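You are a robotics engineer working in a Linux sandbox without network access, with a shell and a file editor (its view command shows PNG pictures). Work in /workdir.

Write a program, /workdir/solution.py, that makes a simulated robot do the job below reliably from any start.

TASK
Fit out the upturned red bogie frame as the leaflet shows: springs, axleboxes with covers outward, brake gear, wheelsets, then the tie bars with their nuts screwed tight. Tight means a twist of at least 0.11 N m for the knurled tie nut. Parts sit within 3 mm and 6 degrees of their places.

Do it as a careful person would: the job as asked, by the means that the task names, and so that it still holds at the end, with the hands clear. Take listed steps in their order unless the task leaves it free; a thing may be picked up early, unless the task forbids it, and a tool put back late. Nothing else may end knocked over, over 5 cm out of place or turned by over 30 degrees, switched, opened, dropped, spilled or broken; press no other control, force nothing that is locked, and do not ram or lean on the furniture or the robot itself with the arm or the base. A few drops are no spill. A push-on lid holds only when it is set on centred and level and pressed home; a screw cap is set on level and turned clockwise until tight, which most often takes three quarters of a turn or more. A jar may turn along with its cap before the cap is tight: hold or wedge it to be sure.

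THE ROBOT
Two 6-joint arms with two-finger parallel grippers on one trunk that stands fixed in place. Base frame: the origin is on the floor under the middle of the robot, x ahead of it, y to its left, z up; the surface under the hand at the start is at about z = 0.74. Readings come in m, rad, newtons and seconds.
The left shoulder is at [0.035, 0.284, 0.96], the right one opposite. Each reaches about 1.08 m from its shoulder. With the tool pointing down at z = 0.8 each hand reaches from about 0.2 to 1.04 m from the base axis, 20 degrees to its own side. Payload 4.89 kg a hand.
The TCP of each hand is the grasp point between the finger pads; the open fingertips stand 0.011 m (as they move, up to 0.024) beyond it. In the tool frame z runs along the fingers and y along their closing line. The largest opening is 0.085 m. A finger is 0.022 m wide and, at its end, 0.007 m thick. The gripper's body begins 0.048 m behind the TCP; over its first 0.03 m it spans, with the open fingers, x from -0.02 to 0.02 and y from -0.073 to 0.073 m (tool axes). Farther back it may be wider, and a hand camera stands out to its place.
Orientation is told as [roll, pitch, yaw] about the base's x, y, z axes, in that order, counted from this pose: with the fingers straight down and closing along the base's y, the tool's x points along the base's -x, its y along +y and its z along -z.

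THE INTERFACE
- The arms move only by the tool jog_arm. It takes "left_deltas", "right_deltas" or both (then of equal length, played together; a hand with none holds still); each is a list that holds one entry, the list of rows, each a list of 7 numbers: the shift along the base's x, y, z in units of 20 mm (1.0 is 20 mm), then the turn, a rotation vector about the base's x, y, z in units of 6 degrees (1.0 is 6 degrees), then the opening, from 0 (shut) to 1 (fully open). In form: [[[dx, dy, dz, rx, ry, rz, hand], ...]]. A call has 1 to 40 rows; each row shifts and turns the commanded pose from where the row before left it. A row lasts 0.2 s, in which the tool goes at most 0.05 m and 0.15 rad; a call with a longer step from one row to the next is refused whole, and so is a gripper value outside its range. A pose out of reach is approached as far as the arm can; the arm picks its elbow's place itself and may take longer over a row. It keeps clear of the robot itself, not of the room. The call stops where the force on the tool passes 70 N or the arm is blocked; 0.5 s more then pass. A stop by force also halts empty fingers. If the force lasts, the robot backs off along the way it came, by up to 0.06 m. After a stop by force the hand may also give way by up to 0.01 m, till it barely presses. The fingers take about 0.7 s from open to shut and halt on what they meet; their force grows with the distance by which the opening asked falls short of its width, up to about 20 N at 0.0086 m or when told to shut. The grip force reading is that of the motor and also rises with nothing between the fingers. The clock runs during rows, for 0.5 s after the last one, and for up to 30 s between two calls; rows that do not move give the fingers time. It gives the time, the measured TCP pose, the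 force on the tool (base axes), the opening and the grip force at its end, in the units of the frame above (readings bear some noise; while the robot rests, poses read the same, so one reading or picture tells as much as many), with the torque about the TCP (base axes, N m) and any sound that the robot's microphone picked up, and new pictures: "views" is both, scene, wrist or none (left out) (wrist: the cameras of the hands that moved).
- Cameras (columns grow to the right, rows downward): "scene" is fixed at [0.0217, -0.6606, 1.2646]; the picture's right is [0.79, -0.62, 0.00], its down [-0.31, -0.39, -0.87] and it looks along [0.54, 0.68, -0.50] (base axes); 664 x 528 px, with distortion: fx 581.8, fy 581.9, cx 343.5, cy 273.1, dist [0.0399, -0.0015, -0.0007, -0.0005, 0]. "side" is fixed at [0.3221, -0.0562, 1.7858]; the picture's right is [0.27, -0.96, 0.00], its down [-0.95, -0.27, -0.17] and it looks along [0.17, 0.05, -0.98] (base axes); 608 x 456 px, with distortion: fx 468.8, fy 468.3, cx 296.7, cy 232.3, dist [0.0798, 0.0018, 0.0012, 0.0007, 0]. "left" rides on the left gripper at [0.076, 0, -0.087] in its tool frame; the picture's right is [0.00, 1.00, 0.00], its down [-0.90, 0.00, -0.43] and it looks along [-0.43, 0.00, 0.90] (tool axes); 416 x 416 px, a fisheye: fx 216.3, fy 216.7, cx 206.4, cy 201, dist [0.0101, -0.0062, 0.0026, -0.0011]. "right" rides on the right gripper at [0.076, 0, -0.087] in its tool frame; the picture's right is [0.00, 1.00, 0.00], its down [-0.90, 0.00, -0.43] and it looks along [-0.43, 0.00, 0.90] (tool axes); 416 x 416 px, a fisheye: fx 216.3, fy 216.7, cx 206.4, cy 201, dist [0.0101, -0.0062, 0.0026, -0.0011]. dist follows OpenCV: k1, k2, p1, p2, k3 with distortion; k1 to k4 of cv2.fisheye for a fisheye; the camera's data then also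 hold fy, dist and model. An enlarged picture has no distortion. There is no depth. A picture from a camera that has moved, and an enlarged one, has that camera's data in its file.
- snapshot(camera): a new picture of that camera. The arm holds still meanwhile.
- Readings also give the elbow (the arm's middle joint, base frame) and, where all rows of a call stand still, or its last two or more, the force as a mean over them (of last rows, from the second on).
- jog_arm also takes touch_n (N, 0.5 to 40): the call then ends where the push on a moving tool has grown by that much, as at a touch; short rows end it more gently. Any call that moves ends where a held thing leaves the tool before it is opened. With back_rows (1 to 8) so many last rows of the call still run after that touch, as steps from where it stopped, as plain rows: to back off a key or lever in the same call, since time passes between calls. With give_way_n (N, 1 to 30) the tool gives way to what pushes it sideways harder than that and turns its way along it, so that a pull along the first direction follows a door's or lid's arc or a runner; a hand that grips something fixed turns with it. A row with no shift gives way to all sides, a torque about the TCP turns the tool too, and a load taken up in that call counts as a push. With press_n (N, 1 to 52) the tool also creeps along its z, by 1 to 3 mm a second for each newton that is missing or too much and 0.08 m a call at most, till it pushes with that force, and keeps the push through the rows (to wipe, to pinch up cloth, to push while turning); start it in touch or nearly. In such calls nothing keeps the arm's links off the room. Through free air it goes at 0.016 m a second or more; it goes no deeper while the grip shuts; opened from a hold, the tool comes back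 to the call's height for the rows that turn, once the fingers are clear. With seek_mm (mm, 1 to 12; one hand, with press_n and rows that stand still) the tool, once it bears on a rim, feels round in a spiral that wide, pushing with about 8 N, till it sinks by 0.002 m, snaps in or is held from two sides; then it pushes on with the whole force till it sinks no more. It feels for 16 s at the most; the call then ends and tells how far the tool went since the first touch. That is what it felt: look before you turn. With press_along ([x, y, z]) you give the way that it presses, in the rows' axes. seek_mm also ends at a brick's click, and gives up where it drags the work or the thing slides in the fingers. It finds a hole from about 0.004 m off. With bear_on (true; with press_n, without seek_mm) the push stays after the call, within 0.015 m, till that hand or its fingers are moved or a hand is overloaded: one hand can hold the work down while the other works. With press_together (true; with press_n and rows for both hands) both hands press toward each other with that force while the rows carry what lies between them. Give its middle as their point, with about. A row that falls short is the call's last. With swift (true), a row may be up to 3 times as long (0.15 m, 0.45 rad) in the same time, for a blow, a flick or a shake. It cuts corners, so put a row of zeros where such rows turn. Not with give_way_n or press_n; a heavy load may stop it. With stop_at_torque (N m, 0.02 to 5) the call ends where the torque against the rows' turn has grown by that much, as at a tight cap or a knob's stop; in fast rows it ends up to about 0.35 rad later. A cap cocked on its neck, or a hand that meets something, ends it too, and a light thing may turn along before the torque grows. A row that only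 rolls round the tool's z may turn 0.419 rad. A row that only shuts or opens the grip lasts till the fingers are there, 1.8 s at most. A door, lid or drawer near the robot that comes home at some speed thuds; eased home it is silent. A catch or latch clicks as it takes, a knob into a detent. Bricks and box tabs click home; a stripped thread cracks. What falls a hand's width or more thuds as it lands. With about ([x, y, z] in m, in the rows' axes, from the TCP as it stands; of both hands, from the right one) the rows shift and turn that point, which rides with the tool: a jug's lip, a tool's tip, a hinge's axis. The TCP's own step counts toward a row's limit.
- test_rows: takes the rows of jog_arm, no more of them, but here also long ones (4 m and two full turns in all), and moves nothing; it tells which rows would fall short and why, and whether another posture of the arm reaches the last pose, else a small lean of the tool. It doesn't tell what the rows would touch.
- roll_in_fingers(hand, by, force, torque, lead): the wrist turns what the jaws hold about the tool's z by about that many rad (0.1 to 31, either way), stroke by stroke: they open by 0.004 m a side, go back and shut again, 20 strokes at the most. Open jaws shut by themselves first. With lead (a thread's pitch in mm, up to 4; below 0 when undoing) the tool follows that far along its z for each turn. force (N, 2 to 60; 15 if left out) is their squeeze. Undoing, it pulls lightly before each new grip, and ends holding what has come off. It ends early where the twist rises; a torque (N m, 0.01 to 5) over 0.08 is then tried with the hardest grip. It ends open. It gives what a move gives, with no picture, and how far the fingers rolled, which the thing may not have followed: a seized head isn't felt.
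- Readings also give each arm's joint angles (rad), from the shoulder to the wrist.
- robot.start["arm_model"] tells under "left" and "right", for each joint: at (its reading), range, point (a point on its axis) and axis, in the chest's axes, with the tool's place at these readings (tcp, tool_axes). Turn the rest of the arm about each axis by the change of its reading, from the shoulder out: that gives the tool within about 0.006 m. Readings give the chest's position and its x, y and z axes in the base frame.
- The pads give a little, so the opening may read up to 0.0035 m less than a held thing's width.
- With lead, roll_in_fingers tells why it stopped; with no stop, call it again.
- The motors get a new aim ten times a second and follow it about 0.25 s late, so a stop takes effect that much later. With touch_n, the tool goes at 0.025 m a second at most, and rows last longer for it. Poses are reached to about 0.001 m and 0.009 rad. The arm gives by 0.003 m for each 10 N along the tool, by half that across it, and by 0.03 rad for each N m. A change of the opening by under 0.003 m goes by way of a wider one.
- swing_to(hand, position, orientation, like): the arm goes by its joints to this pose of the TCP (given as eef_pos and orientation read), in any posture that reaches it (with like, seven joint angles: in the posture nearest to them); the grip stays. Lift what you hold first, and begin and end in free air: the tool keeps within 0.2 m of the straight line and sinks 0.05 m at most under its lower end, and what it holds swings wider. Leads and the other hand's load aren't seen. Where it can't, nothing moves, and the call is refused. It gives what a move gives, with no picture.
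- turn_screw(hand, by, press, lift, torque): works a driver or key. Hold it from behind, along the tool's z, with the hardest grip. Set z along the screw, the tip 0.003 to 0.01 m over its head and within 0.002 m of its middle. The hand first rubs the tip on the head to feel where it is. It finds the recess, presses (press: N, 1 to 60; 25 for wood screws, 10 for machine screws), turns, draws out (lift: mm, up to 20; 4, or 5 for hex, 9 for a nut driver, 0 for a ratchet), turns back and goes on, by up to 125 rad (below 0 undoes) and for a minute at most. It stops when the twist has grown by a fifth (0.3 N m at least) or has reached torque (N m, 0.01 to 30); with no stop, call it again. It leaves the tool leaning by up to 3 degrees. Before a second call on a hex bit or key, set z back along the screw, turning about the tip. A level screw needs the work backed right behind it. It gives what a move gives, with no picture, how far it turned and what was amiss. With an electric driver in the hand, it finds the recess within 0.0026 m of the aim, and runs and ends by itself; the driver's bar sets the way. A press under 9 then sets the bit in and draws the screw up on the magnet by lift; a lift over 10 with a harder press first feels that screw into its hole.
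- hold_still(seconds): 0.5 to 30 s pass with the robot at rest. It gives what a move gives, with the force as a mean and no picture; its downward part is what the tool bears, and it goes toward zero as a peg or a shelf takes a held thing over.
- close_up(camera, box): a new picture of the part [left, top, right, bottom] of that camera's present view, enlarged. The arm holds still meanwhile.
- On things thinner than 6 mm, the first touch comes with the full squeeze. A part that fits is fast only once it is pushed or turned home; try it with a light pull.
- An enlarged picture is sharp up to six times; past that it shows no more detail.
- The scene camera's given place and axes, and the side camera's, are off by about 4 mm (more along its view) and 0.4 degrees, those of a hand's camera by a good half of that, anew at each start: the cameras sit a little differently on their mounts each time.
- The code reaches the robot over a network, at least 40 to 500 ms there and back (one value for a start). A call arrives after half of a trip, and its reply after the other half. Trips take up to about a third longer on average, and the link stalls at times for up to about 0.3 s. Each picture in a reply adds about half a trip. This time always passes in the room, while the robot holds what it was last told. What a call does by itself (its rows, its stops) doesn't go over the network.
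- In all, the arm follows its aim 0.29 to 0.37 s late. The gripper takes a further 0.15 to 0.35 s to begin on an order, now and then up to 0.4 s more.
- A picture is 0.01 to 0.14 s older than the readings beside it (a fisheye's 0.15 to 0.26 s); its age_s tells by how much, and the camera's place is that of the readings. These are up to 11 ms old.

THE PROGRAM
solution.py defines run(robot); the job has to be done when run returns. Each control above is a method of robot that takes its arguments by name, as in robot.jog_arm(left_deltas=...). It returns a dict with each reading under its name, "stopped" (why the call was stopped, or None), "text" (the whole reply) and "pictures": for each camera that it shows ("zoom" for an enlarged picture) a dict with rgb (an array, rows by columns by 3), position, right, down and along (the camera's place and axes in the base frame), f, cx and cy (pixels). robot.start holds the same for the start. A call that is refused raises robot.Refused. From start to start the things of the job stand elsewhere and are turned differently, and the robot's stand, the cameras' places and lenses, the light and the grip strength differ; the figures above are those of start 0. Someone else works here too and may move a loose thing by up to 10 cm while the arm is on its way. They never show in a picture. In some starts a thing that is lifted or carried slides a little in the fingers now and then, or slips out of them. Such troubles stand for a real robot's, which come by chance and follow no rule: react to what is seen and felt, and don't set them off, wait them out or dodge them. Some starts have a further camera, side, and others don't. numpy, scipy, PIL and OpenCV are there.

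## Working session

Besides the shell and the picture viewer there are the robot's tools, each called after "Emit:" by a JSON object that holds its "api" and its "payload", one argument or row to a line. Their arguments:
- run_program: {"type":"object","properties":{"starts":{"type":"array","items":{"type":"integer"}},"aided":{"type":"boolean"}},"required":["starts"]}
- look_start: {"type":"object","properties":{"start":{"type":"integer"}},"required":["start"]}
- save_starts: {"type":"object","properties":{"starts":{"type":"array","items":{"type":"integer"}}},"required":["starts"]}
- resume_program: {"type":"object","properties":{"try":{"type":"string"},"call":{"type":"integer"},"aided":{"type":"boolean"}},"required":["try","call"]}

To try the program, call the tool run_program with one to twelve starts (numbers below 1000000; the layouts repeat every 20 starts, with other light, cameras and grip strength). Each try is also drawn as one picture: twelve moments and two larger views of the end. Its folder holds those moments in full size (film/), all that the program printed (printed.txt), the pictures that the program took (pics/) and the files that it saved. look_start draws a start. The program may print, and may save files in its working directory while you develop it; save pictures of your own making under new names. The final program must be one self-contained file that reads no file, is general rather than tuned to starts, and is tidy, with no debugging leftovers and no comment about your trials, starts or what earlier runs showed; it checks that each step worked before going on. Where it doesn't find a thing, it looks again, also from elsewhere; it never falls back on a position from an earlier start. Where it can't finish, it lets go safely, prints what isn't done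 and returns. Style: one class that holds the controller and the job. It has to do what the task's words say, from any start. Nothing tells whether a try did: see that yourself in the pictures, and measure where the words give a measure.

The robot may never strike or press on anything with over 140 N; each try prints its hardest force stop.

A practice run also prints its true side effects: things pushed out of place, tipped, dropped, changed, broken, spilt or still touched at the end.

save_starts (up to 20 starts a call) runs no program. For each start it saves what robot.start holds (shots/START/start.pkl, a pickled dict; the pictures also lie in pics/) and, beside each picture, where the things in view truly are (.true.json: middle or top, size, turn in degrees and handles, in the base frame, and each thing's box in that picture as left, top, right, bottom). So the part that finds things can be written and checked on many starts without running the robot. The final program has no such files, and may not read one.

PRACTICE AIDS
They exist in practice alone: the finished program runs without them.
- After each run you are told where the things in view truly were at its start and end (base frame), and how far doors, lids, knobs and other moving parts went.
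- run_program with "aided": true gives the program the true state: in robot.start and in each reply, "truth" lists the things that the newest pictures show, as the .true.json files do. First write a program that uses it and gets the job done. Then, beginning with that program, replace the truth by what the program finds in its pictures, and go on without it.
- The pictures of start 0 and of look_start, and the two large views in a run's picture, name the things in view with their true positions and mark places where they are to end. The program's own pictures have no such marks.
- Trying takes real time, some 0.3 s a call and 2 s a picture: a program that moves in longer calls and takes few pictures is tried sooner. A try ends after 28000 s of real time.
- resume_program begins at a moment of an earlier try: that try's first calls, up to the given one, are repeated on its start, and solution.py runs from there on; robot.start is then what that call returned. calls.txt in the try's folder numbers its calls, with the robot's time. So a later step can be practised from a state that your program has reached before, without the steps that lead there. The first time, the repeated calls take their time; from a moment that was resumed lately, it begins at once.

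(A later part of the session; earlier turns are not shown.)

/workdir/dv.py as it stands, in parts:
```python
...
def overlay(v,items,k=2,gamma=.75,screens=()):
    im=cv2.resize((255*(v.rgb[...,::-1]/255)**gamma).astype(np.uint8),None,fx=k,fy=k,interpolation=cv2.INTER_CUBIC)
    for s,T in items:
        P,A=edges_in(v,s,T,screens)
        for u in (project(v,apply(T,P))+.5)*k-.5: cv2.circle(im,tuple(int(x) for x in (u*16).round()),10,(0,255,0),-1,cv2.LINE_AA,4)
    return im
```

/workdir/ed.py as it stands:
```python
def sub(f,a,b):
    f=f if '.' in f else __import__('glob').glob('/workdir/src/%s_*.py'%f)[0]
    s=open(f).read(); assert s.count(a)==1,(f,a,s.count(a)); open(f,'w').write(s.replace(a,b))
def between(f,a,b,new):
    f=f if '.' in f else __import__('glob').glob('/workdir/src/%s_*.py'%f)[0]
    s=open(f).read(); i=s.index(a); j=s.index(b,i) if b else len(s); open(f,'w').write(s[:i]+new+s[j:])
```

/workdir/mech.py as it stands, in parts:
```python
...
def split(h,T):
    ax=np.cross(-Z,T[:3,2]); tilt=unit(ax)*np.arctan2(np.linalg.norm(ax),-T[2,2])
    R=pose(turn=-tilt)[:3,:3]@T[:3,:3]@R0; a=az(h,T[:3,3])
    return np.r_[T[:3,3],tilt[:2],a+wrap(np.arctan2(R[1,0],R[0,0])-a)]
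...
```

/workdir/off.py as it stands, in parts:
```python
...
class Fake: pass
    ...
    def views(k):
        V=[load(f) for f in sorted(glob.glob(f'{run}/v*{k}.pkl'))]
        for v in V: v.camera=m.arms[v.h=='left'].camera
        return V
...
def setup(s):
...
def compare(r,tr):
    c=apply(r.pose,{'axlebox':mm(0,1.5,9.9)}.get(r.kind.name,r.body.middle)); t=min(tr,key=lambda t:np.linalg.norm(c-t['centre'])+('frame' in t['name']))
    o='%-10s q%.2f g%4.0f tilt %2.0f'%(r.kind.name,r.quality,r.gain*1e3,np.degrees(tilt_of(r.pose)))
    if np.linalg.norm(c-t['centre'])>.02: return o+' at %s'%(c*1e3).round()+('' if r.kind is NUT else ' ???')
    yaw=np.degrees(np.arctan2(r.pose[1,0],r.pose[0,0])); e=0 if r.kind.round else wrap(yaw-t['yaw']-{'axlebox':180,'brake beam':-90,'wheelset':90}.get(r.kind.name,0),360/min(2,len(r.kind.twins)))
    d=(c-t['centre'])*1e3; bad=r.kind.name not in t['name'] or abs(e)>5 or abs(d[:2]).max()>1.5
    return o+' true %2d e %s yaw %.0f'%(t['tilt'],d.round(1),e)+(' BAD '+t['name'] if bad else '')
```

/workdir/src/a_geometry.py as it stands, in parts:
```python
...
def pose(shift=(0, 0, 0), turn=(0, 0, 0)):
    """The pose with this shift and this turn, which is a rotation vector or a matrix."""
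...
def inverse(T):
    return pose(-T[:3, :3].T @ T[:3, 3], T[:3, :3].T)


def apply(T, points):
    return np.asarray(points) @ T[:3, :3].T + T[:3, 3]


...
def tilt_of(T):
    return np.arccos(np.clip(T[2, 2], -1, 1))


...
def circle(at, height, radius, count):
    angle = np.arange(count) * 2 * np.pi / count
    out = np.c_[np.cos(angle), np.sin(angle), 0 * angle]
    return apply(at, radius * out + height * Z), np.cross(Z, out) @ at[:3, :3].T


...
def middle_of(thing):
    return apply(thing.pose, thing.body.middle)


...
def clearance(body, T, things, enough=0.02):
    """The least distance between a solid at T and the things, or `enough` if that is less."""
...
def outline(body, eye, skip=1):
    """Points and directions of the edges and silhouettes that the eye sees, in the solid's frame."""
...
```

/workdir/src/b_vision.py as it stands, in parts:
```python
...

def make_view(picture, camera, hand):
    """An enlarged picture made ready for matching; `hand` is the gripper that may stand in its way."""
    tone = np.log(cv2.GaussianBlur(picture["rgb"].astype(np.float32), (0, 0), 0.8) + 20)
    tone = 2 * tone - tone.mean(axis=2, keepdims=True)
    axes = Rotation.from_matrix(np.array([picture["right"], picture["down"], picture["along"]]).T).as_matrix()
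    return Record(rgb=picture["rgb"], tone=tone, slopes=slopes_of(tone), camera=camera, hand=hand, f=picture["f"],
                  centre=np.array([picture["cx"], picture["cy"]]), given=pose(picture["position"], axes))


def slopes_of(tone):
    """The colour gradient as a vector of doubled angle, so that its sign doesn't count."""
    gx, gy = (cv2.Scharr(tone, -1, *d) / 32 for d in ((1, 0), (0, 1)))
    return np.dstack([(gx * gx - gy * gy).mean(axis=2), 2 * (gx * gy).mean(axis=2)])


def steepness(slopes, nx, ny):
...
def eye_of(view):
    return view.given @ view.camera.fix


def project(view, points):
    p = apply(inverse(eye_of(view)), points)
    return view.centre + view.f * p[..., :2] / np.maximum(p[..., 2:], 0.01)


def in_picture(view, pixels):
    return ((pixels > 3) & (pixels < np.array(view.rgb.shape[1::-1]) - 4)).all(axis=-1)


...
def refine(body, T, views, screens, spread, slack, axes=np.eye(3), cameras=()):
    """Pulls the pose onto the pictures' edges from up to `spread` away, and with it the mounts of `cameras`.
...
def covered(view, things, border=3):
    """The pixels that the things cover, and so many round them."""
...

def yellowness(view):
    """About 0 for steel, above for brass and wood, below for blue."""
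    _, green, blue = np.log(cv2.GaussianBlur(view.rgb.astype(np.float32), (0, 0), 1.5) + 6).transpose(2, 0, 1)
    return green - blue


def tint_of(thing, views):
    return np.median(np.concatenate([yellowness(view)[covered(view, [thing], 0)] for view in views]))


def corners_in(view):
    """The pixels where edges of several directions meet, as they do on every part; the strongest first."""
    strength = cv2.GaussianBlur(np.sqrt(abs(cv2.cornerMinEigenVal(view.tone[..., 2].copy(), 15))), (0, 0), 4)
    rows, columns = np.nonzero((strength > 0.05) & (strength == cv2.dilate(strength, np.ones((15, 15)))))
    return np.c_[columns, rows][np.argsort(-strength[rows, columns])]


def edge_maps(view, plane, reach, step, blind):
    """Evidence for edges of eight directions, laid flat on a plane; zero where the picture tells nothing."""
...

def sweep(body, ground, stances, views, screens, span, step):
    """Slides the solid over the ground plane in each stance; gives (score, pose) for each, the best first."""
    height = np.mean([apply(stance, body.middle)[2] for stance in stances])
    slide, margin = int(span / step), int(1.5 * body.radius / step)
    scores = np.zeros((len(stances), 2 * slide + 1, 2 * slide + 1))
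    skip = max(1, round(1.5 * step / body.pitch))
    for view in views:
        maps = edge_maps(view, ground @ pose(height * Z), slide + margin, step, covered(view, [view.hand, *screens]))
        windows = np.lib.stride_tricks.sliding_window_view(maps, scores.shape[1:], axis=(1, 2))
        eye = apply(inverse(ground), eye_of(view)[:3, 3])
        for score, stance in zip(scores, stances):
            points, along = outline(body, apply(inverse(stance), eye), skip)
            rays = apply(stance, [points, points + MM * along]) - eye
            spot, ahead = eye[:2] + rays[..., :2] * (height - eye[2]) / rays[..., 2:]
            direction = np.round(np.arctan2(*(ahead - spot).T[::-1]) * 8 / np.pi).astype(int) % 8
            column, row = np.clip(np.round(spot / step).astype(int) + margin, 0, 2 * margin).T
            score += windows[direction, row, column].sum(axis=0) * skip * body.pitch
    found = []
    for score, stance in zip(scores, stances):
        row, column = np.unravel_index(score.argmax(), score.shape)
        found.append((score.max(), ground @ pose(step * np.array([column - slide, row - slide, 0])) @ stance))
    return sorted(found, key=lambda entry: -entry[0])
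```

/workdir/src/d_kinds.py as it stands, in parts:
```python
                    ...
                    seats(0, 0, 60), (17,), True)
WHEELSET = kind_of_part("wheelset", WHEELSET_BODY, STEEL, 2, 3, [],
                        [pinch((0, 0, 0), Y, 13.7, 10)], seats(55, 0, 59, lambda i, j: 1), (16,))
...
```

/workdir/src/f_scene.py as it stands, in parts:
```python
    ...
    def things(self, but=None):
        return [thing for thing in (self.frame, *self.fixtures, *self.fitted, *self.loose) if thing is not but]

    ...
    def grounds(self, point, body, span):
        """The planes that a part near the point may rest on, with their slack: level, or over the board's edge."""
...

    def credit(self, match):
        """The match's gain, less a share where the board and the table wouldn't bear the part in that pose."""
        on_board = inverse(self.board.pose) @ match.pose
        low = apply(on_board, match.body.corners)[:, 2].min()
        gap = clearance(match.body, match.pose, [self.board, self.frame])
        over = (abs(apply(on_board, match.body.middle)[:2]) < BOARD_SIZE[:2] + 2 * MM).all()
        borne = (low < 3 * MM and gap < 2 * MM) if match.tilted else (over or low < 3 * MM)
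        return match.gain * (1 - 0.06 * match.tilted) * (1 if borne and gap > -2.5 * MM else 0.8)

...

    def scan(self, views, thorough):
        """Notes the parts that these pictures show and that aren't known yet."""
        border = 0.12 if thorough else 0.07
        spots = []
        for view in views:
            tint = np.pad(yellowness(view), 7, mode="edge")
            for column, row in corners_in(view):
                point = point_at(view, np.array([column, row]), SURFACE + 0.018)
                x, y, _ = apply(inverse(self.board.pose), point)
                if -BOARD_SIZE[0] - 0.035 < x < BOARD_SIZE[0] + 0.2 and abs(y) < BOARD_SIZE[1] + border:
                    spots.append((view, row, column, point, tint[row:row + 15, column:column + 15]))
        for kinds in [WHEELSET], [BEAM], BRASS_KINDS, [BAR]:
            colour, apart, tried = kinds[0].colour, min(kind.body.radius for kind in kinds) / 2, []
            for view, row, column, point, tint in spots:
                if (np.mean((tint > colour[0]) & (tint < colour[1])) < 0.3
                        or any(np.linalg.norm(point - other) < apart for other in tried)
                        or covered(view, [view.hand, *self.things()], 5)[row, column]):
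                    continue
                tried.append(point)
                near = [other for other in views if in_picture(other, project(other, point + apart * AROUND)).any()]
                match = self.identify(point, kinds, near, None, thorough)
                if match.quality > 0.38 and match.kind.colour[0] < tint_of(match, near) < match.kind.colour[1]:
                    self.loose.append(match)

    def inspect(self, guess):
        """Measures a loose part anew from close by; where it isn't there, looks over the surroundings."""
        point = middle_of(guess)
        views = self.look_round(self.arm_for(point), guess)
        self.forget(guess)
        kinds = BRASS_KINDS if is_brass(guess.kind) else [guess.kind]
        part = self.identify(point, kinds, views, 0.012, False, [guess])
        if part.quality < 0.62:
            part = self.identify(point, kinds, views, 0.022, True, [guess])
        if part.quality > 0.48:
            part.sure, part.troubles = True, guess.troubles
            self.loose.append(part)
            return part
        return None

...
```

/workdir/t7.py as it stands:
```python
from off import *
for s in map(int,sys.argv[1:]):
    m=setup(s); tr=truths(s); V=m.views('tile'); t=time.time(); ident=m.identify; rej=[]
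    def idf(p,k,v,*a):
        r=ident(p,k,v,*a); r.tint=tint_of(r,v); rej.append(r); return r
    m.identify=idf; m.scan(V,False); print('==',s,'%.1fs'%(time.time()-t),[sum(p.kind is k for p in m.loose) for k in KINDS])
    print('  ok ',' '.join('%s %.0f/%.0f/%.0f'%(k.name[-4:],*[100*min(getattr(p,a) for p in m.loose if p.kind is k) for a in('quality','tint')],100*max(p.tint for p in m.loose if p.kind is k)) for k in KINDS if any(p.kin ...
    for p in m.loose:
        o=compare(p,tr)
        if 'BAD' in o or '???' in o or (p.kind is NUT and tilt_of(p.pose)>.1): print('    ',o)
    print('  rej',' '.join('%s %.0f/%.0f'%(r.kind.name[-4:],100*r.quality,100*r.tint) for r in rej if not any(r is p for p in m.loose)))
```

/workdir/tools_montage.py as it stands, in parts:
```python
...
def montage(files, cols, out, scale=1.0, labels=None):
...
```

```bash
cd /workdir && cat > t9.py <<'EOF'
from off import *
ims=[]
for s,sel in ((4,'bar'),(5,'spring'),(6,'wheel')):
    m=setup(s); tr=truths(s); V=m.views('tile'); m.scan(V,False)
    for t in tr:
        if sel in t['name'] and not any(np.linalg.norm(middle_of(p)-t['centre'])<.02 for p in m.loose):
            print(s,t['name'],t['centre'],apply(inverse(m.board.pose),t['centre']))
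            for v in V:
                u=project(v,np.array(t['centre']))
                if in_picture(v,u):
                    im=overlay(v,[(p.body,p.pose) for p in m.loose],1); cv2.circle(im,u.astype(int),22,(255,0,255))
                    for c in corners_in(v): cv2.circle(im,c,3,(0,0,255))
                    ims.append(im)
montage(ims,4,'tmp/a.png',.9)
EOF
python t9.py
```

```text
4 tie bar [0.841, 0.284, 0.748] [0.19168296 0.2334654  0.00787204]
5 yellow coil spring [0.498, -0.443, 0.758] [-0.10198567 -0.39298044  0.01776757]
5 yellow coil spring [0.721, -0.43, 0.758] [ 0.12100459 -0.37981441  0.01776804]
6 wheelset [0.55, 0.164, 0.78] [-0.05033205  0.21341562  0.04016573]
```

View /workdir/tmp/a.png

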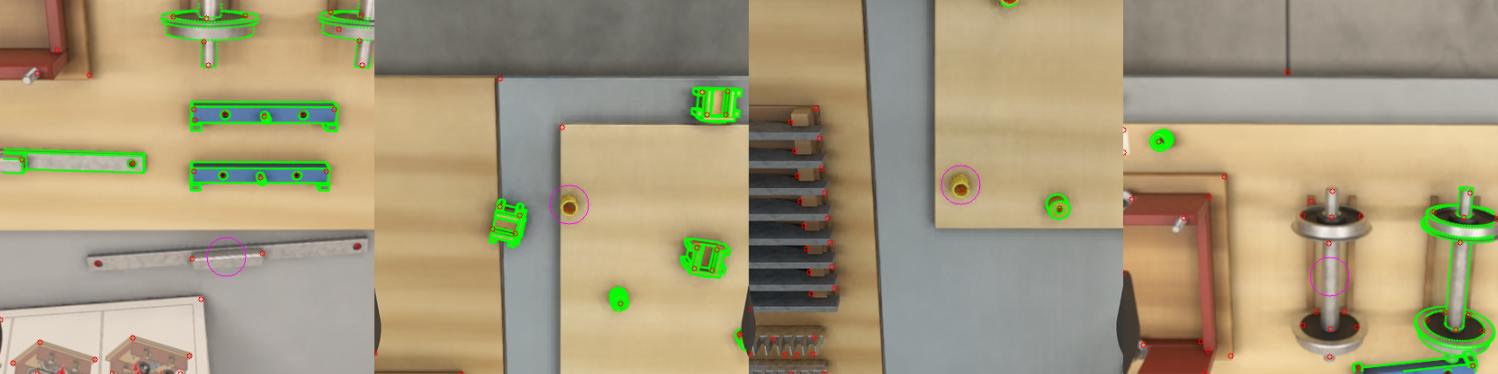

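```bash
cd /workdir && python - <<'EOF'
from ed import *
between('b','def sweep(',None,'''def sweep(body, ground, stances, views, screens, span, step):
    """Slides the solid over the ground plane in each stance; gives (score, pose) for each, the best first.

    It slides as far as `span`; without a span, as far as it still covers the plane's origin.
    """
    height = np.mean([apply(stance, body.middle)[2] for stance in stances])
    slide, margin = int((span or body.radius) / step), int(1.5 * body.radius / step)
    ticks = np.arange(-slide, slide + 1) * step
    shifts = (ticks[None, :, None] * X + ticks[:, None, None] * Y).reshape(-1, 3)
    layers = [(apply(inverse(ground), eye_of(view)[:3, 3]),
               edge_maps(view, ground @ pose(height * Z), slide + margin, step, covered(view, [view.hand, *screens])))
              for view in views]
    side, skip, found = 2 * (slide + margin) + 1, max(1, round(1.5 * step / body.pitch)), []
    for stance in stances:
        reach = np.inf if span else np.ptp(body.corners, axis=0) / 2 + 5 * MM
        places = shifts[(abs(shifts @ stance[:3, :3]) < reach).all(axis=1)]
        cells, score = (np.round(places[:, :2] / step).astype(int) + slide) @ [1, side], 0
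        for eye, maps in layers:
            points, along = outline(body, apply(inverse(stance), eye), skip)
            rays = apply(stance, [points, points + MM * along]) - eye
            spot, ahead = eye[:2] + rays[..., :2] * (height - eye[2]) / rays[..., 2:]
            direction = np.round(np.arctan2(*(ahead - spot).T[::-1]) * 8 / np.pi).astype(int) % 8
            marks = direction * side ** 2 + np.clip(np.round(spot / step).astype(int) + margin, 0, 2 * margin) @ [1, side]
            score = score + maps.take(marks[:, None] + cells).sum(axis=0) * skip * body.pitch
        found.append((score.max(), ground @ pose(places[score.argmax()]) @ stance))
    return sorted(found, key=lambda entry: -entry[0])
''')
between('b','def yellowness(','def corners_in','''def tint_of(thing, views):
    return np.median(np.concatenate([[0]] + [view.tint[covered(view, [thing], 0)] for view in views]))


''')
between('b','def make_view(','def slopes_of','''def make_view(picture, camera, hand):
    """An enlarged picture made ready for matching; `hand` is the gripper that may stand in its way.

    The tint is about 0 for steel, above that for wood and brass, and below it for blue.
    """
    rgb = picture["rgb"].astype(np.float32)
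    tone = np.log(cv2.GaussianBlur(rgb, (0, 0), 0.8) + 20)
    tone = 2 * tone - tone.mean(axis=2, keepdims=True)
    tint = np.log(cv2.GaussianBlur(rgb, (0, 0), 1.5) + 6) @ np.float32([0, 1, -1])
    axes = Rotation.from_matrix(np.array([picture["right"], picture["down"], picture["along"]]).T).as_matrix()
    return Record(rgb=picture["rgb"], tone=tone, tint=tint, slopes=slopes_of(tone), camera=camera, hand=hand,
                  f=picture["f"], centre=np.array([picture["cx"], picture["cy"]]), given=pose(picture["position"], axes))


''')
sub('f','np.pad(yellowness(view), 7','np.pad(view.tint, 7')
between('f','    def credit(','    def scan(','''    def is_borne(self, match, tilted):
        """Whether the board and the table would bear the part in this pose."""
        on_board = inverse(self.board.pose) @ match.pose
        on_table = apply(on_board, match.body.corners)[:, 2].min() < 3 * MM
        over_board = (abs(apply(on_board, match.body.middle)[:2]) < BOARD_SIZE[:2] + 2 * MM).all()
        gap = clearance(match.body, match.pose, [self.board, self.frame], 3 * MM)
        return gap > -2.5 * MM and (on_table and gap < 2 * MM if tilted else on_table or over_board)

    def match_part(self, kind, T, views, slack):
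        """A part matched to the pictures; its `credit` is its gain, less what speaks against it."""
        match, tilted = refine(kind.body, T, views, self.things(), kind.step, slack), slack is TILTED_SLACK
        doubt = 0.06 * tilted + 0.2 * (not self.is_borne(match, tilted))
        if not kind.colour[0] < tint_of(match, views) < kind.colour[1]:
            match.quality, match.gain = 0, -1
        return Record(**vars(match), credit=match.gain - doubt * abs(match.gain), kind=kind, slack=slack,
                      sure=False, troubles=0)

    def identify(self, point, kinds, views, span, fallen, hints=()):
        """The part that best explains the pictures, with its middle near the point or about as a hint has it.

        Without a span, the point may lie anywhere on the part.
        """
        matches = [self.match_part(hint.kind, hint.pose, views, TILTED_SLACK) for hint in hints]
        for kind in kinds:
            poses = kind.upright + kind.fallen * (fallen or kind.round)
            seeds = [(score, T, slack) for ground, slack in self.grounds(point, kind.body, span or 0.015)
                     for score, T in sweep(kind.body, ground, poses, views, self.things(), span, kind.step)[:4 if span else 2]]
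            matches += [self.match_part(kind, T, views, slack)
                        for _, T, slack in sorted(seeds, key=lambda seed: -seed[0])[:8 if span else 4]]
        best = max(matches, key=lambda match: match.credit)
        if span:
            matches.append(self.match_part(best.kind, best.pose, views, TILTED_SLACK))
            matches += [self.match_part(best.kind, best.pose @ other, views, best.slack)
                        for other in (pose(turn=np.pi * Z), *map(pose, 1.5 * best.kind.step * AROUND))]
        return max(matches, key=lambda match: match.credit)

''')
sub('f','match.quality > 0.38 and match.kind.colour[0] < tint_of(match, near) < match.kind.colour[1]','match.quality > 0.28')
sub('d','STEEL, 2, 3, []','STEEL, 2, 2, []')
EOF
python t7.py 4 5 6 7 > tmp/o1 2>&1 & python t7.py 8 13 17 > tmp/o2 2>&1; wait; cat tmp/o1 tmp/o2 | sed -E 's/ +[a-z]+ [0-9]\/-?[0-9]+//g'
```

```text
== 4 23.6s [4, 4, 2, 1, 2, 2, 4]
  ok  ring 41/102/112 ebox 55/60/74 beam 58/-35/-31 link 75/91/91 lset 39/20/21  bar 65/6/8 nut 62/76/90
     spring     q0.78 g 120 tilt 15 true  0 e [ 3.2  2.  -4.5] yaw 0 BAD yellow coil spring
     spring     q0.77 g 120 tilt 16 true  0 e [ 2.4 -0.8 -0.8] yaw 0 BAD yellow coil spring
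  rej ebox 20/33 ebox 21/32
== 5 26.6s [4, 4, 2, 1, 2, 2, 4]
  ok  ring 41/95/112 ebox 57/53/63 beam 59/-40/-37 link 66/78/78 lset 48/13/14  bar 69/6/7 nut 71/76/87
     brake beam q0.60 g 340 tilt  1 true  0 e [ 1.6  0.1 -0.5] yaw -0 BAD blue brake beam
  rej lset 17/2 lset 20/19 lset 18/5 lset 10/5 lset 15/10 lset 15/23 lset 10/19 ebox 10/32 ebox 17/33 ebox 18/33 ebox 21/33
== 6 29.5s [4, 4, 2, 1, 2, 2, 4]
  ok  ring 51/71/101 ebox 50/63/64 beam 50/-33/-29 link 69/89/89 lset 32/21/21  bar 64/5/7 nut 66/53/89
     nut        q0.66 g  47 tilt 90 at [ 423. -305.  748.]
     spring     q0.86 g 128 tilt 10 true  0 e [ 2.1  1.8 -2.6] yaw 0 BAD yellow coil spring
  rej lset 10/7 lset 19/16 ebox 17/31 ebox 14/36
== 7 22.9s [4, 4, 2, 1, 2, 2, 4]
  ok  ring 40/96/111 ebox 51/64/71 beam 68/-33/-30 link 78/91/91 lset 51/23/23  bar 75/15/15 nut 67/86/97
  rej lset 10/14
== 8 26.2s [4, 4, 2, 1, 2, 2, 4]
  ok  ring 44/76/105 ebox 53/45/68 beam 64/-35/-32 link 69/80/80 lset 39/20/20  bar 66/7/9 nut 72/76/93
     spring     q0.46 g  94 tilt 90 true 90 e [-1.6  2.2  0.7] yaw 0 BAD yellow coil spring
  rej lset 10/13 lset 19/14
== 13 23.8s [4, 4, 2, 1, 2, 2, 4]
  ok  ring 45/80/94 ebox 55/43/59 beam 70/-39/-36 link 74/88/88 lset 56/17/17  bar 61/2/4 nut 49/72/81
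     nut        q0.49 g  31 tilt 76 at [ 872. -117.  756.]
     axlebox    q0.59 g  76 tilt 14 true 29 e [ 0.8  0.3 -0.1] yaw -178 BAD bronze axlebox
  rej lset 10/25 lset 13/23 lset 12/26 lset 12/23
== 17 26.1s [4, 4, 2, 1, 2, 2, 4]
  ok  ring 43/74/114 ebox 45/60/67 beam 63/-42/-33 link 77/90/90 lset 40/19/19  bar 64/8/9 nut 62/75/93
  rej lset 15/6 ebox 15/31
```

```bash
cd /workdir && rm tmp/setup*.pkl && cat > t6.py <<'EOF'
from off import *
rng=np.random.default_rng(0); bad=[]; Q={}; E={}
for s in map(int,sys.argv[2:]):
    m=setup(s); tr=truths(s); V=[v for v in m.views('') if v.name.split('_')[-1][:-4] not in('cal','tile','first','leaf')]
    m.scan(m.views('tile'),False); t=time.time(); done=[]
    for a,b in zip(V[::2],V[1::2]):
        g=min(m.loose,key=lambda p:np.linalg.norm(middle_of(p)-a.raw['target']))
        if np.linalg.norm(middle_of(g)-a.raw['target'])>.015 or g.sure: continue
        m.look_round=lambda *_:[a,b]; ident=m.identify; got=[]
        def idf(*x): got.append(ident(*x)); return got[-1]
        m.identify=idf; m.inspect(g); m.identify=ident; r=got[-1]
        o=compare(r,tr); Q.setdefault(r.kind.name,[]).append(r.quality)
        if 'BAD' in o or '???' in o or r.quality<.45 or tilt_of(r.pose)>.03: print(s,a.name.split('/')[-1][:4],o)
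        if 'BAD' in o or '???' in o or r.quality<.4: bad+=[overlay(v,[(r.body,r.pose)],1) for v in(a,b)]
    print('time',time.time()-t); pickle.dump([(KINDS.index(p.kind) if 0 else p.kind.name,p.pose) for p in m.loose],open(f'tmp/loose{s}.pkl','wb'))
for k,q in Q.items(): print(k,np.percentile(q,[0,25,50,100]).round(2))
if bad: montage(bad[:24],6,f'tmp/{sys.argv[1]}.png',.7)
EOF
sed -i 's/if part.quality < 0.62:/if part.quality < 0.58:/; s/if part.quality > 0.48:/if part.quality > 0.33:/; s/match.quality > 0.28/match.quality > 0.25/' src/f_scene.py
python t6.py a 4 5 6 7 > tmp/o1 2>&1 & python t6.py b 8 13 17 > tmp/o2 2>&1; wait; cat tmp/o1 tmp/o2 | sed -E "s/\['.*'\]//"
```

```text
4 frame [606.9  48.3 749. ] [-0.  -0.  90.1] q 0.66 2.2s
  cal [604.7  50.3 749.1] [-0.   0.  90.1] q 0.70  3.2s
  board [649.5  50.4 740.1] [-0.   0.   0.1] q 0.63 leaf [899.9  54.3 740.1] [-0.  -0.   5.1] q 0.43 1.8s
4 v024 axlebox    q0.79 g 423 tilt 26 true 26 e [ 0.5  0.7 -0.1] yaw 0
4 v028 axlebox    q0.76 g 453 tilt 16 true 16 e [-0.1  0.3 -0.2] yaw -0
time 16.252535104751587
5 frame [554.7 -51.5 749. ] [ 0.   0.  89.9] q 0.68 2.0s
  cal [555.7 -49.9 749.2] [-0.  -0.  89.9] q 0.66  3.3s
  board [600.4 -50.1 740.2] [ 0.  0. -0.] q 0.70 leaf [840.6 -60.7 740.2] [-0. -0.  3.] q 0.48 1.7s
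time 17.126457929611206
6 frame [553.4 -51.1 749. ] [ 0.   0.  89.9] q 0.66 1.8s
  cal [555.3 -49.6 748.8] [ 0.  -0.  89.9] q 0.66  3.2s
  board [600.4 -49.4 739.8] [-0.  0. -0.] q 0.72 leaf [828.9 -65.6 739.9] [ 0.  -0.  -8.7] q 0.42 1.8s
6 v030 nut        q0.61 g  81 tilt 90 at [ 423. -305.  747.]
time 17.134540557861328
7 frame [624.7  35.  749. ] [-0.  -0.  72.6] q 0.68 1.6s
  cal [622.4  34.4 749.2] [-0.  -0.  72.7] q 0.72  3.0s
  board [700.2  50.5 740.2] [-0.  0.  0.] q 0.75 leaf [916.   -5.  740.2] [ 0.  -0.   1.7] q 0.49 1.6s
7 v020 axlebox    q0.79 g 497 tilt 19 true 20 e [0.7 0.3 0.2] yaw 0
7 v028 axlebox    q0.82 g 464 tilt 29 true 29 e [-0.1  0.1  0. ] yaw -0
7 v057 brake beam q0.65 g 377 tilt 20 true 21 e [1.1 0.7 0.5] yaw -1
time 15.204520225524902
spring [0.78 0.8  0.82 0.88]
axlebox [0.66 0.78 0.8  0.86]
brake link [0.81 0.81 0.83 0.86]
nut [0.61 0.72 0.74 0.76]
wheelset [0.55 0.6  0.62 0.64]
tie bar [0.67 0.71 0.72 0.76]
brake beam [0.61 0.64 0.66 0.72]
8 frame [554.1  -0.4 749. ] [ 0.  0. 90.] q 0.69 2.2s
  cal [554.3   0.8 749.1] [ 0.   0.  90.1] q 0.70  3.2s
  board [599.2   1.  740. ] [-0.   0.   0.1] q 0.64 leaf [843.2  18.8 740.1] [-0. -0.  2.] q 0.45 1.8s
8 v016 spring     q0.72 g 219 tilt 90 true 90 e [-0.1  0.5  0.2] yaw 0
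8 v026 axlebox    q0.82 g 495 tilt 30 true 30 e [-0.8  0.1 -0.4] yaw 0
8 v059 brake beam q0.65 g 514 tilt 11 true 11 e [-0.7 -0.1  0. ] yaw -1
time 16.980045080184937
13 frame [627.1  42.8 749. ] [-0. -0. 87.] q 0.63 1.9s
  cal [625.6  43.8 749.1] [-0.  -0.  87.1] q 0.72  3.3s
  board [699.5  51.  740.1] [-0.   0.   0.1] q 0.83 leaf [961.1 138.5 740.1] [ 0.  -0.  -6.7] q 0.46 1.7s
13 v028 axlebox    q0.81 g 394 tilt 29 true 29 e [-0.6  0.8  0.1] yaw 0
13 v032 brake link q0.82 g 228 tilt 20 true 20 e [0.1 0.8 0.2] yaw 0
13 v038 nut        q0.54 g  62 tilt 90 at [ 880. -117.  748.]
time 20.003166675567627
17 frame [502.4  52.8 749. ] [-0.   0.  89.8] q 0.67 1.9s
  cal [504.8  49.9 749.3] [ 0.   0.  89.9] q 0.68  3.1s
  board [549.3  50.1 740.3] [ 0.   0.  -0.1] q 0.80 leaf [799.1 -26.1 740.3] [ 0.   0.  -2.2] q 0.52 1.6s
17 v020 axlebox    q0.79 g 451 tilt 16 true 16 e [ 0.3 -0.5  0.4] yaw -1
17 v024 axlebox    q0.75 g 399 tilt 30 true 30 e [-0.4 -0.6  0.3] yaw -0
17 v032 brake link q0.84 g 235 tilt 18 true 18 e [-0.   0.4  0.3] yaw -1
time 16.26726746559143
spring [0.72 0.78 0.8  0.85]
axlebox [0.68 0.75 0.79 0.84]
brake link [0.82 0.83 0.84 0.9 ]
nut [0.54 0.74 0.74 0.79]
wheelset [0.63 0.64 0.64 0.65]
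tie bar [0.71 0.72 0.73 0.79]
brake beam [0.6  0.65 0.67 0.72]
```

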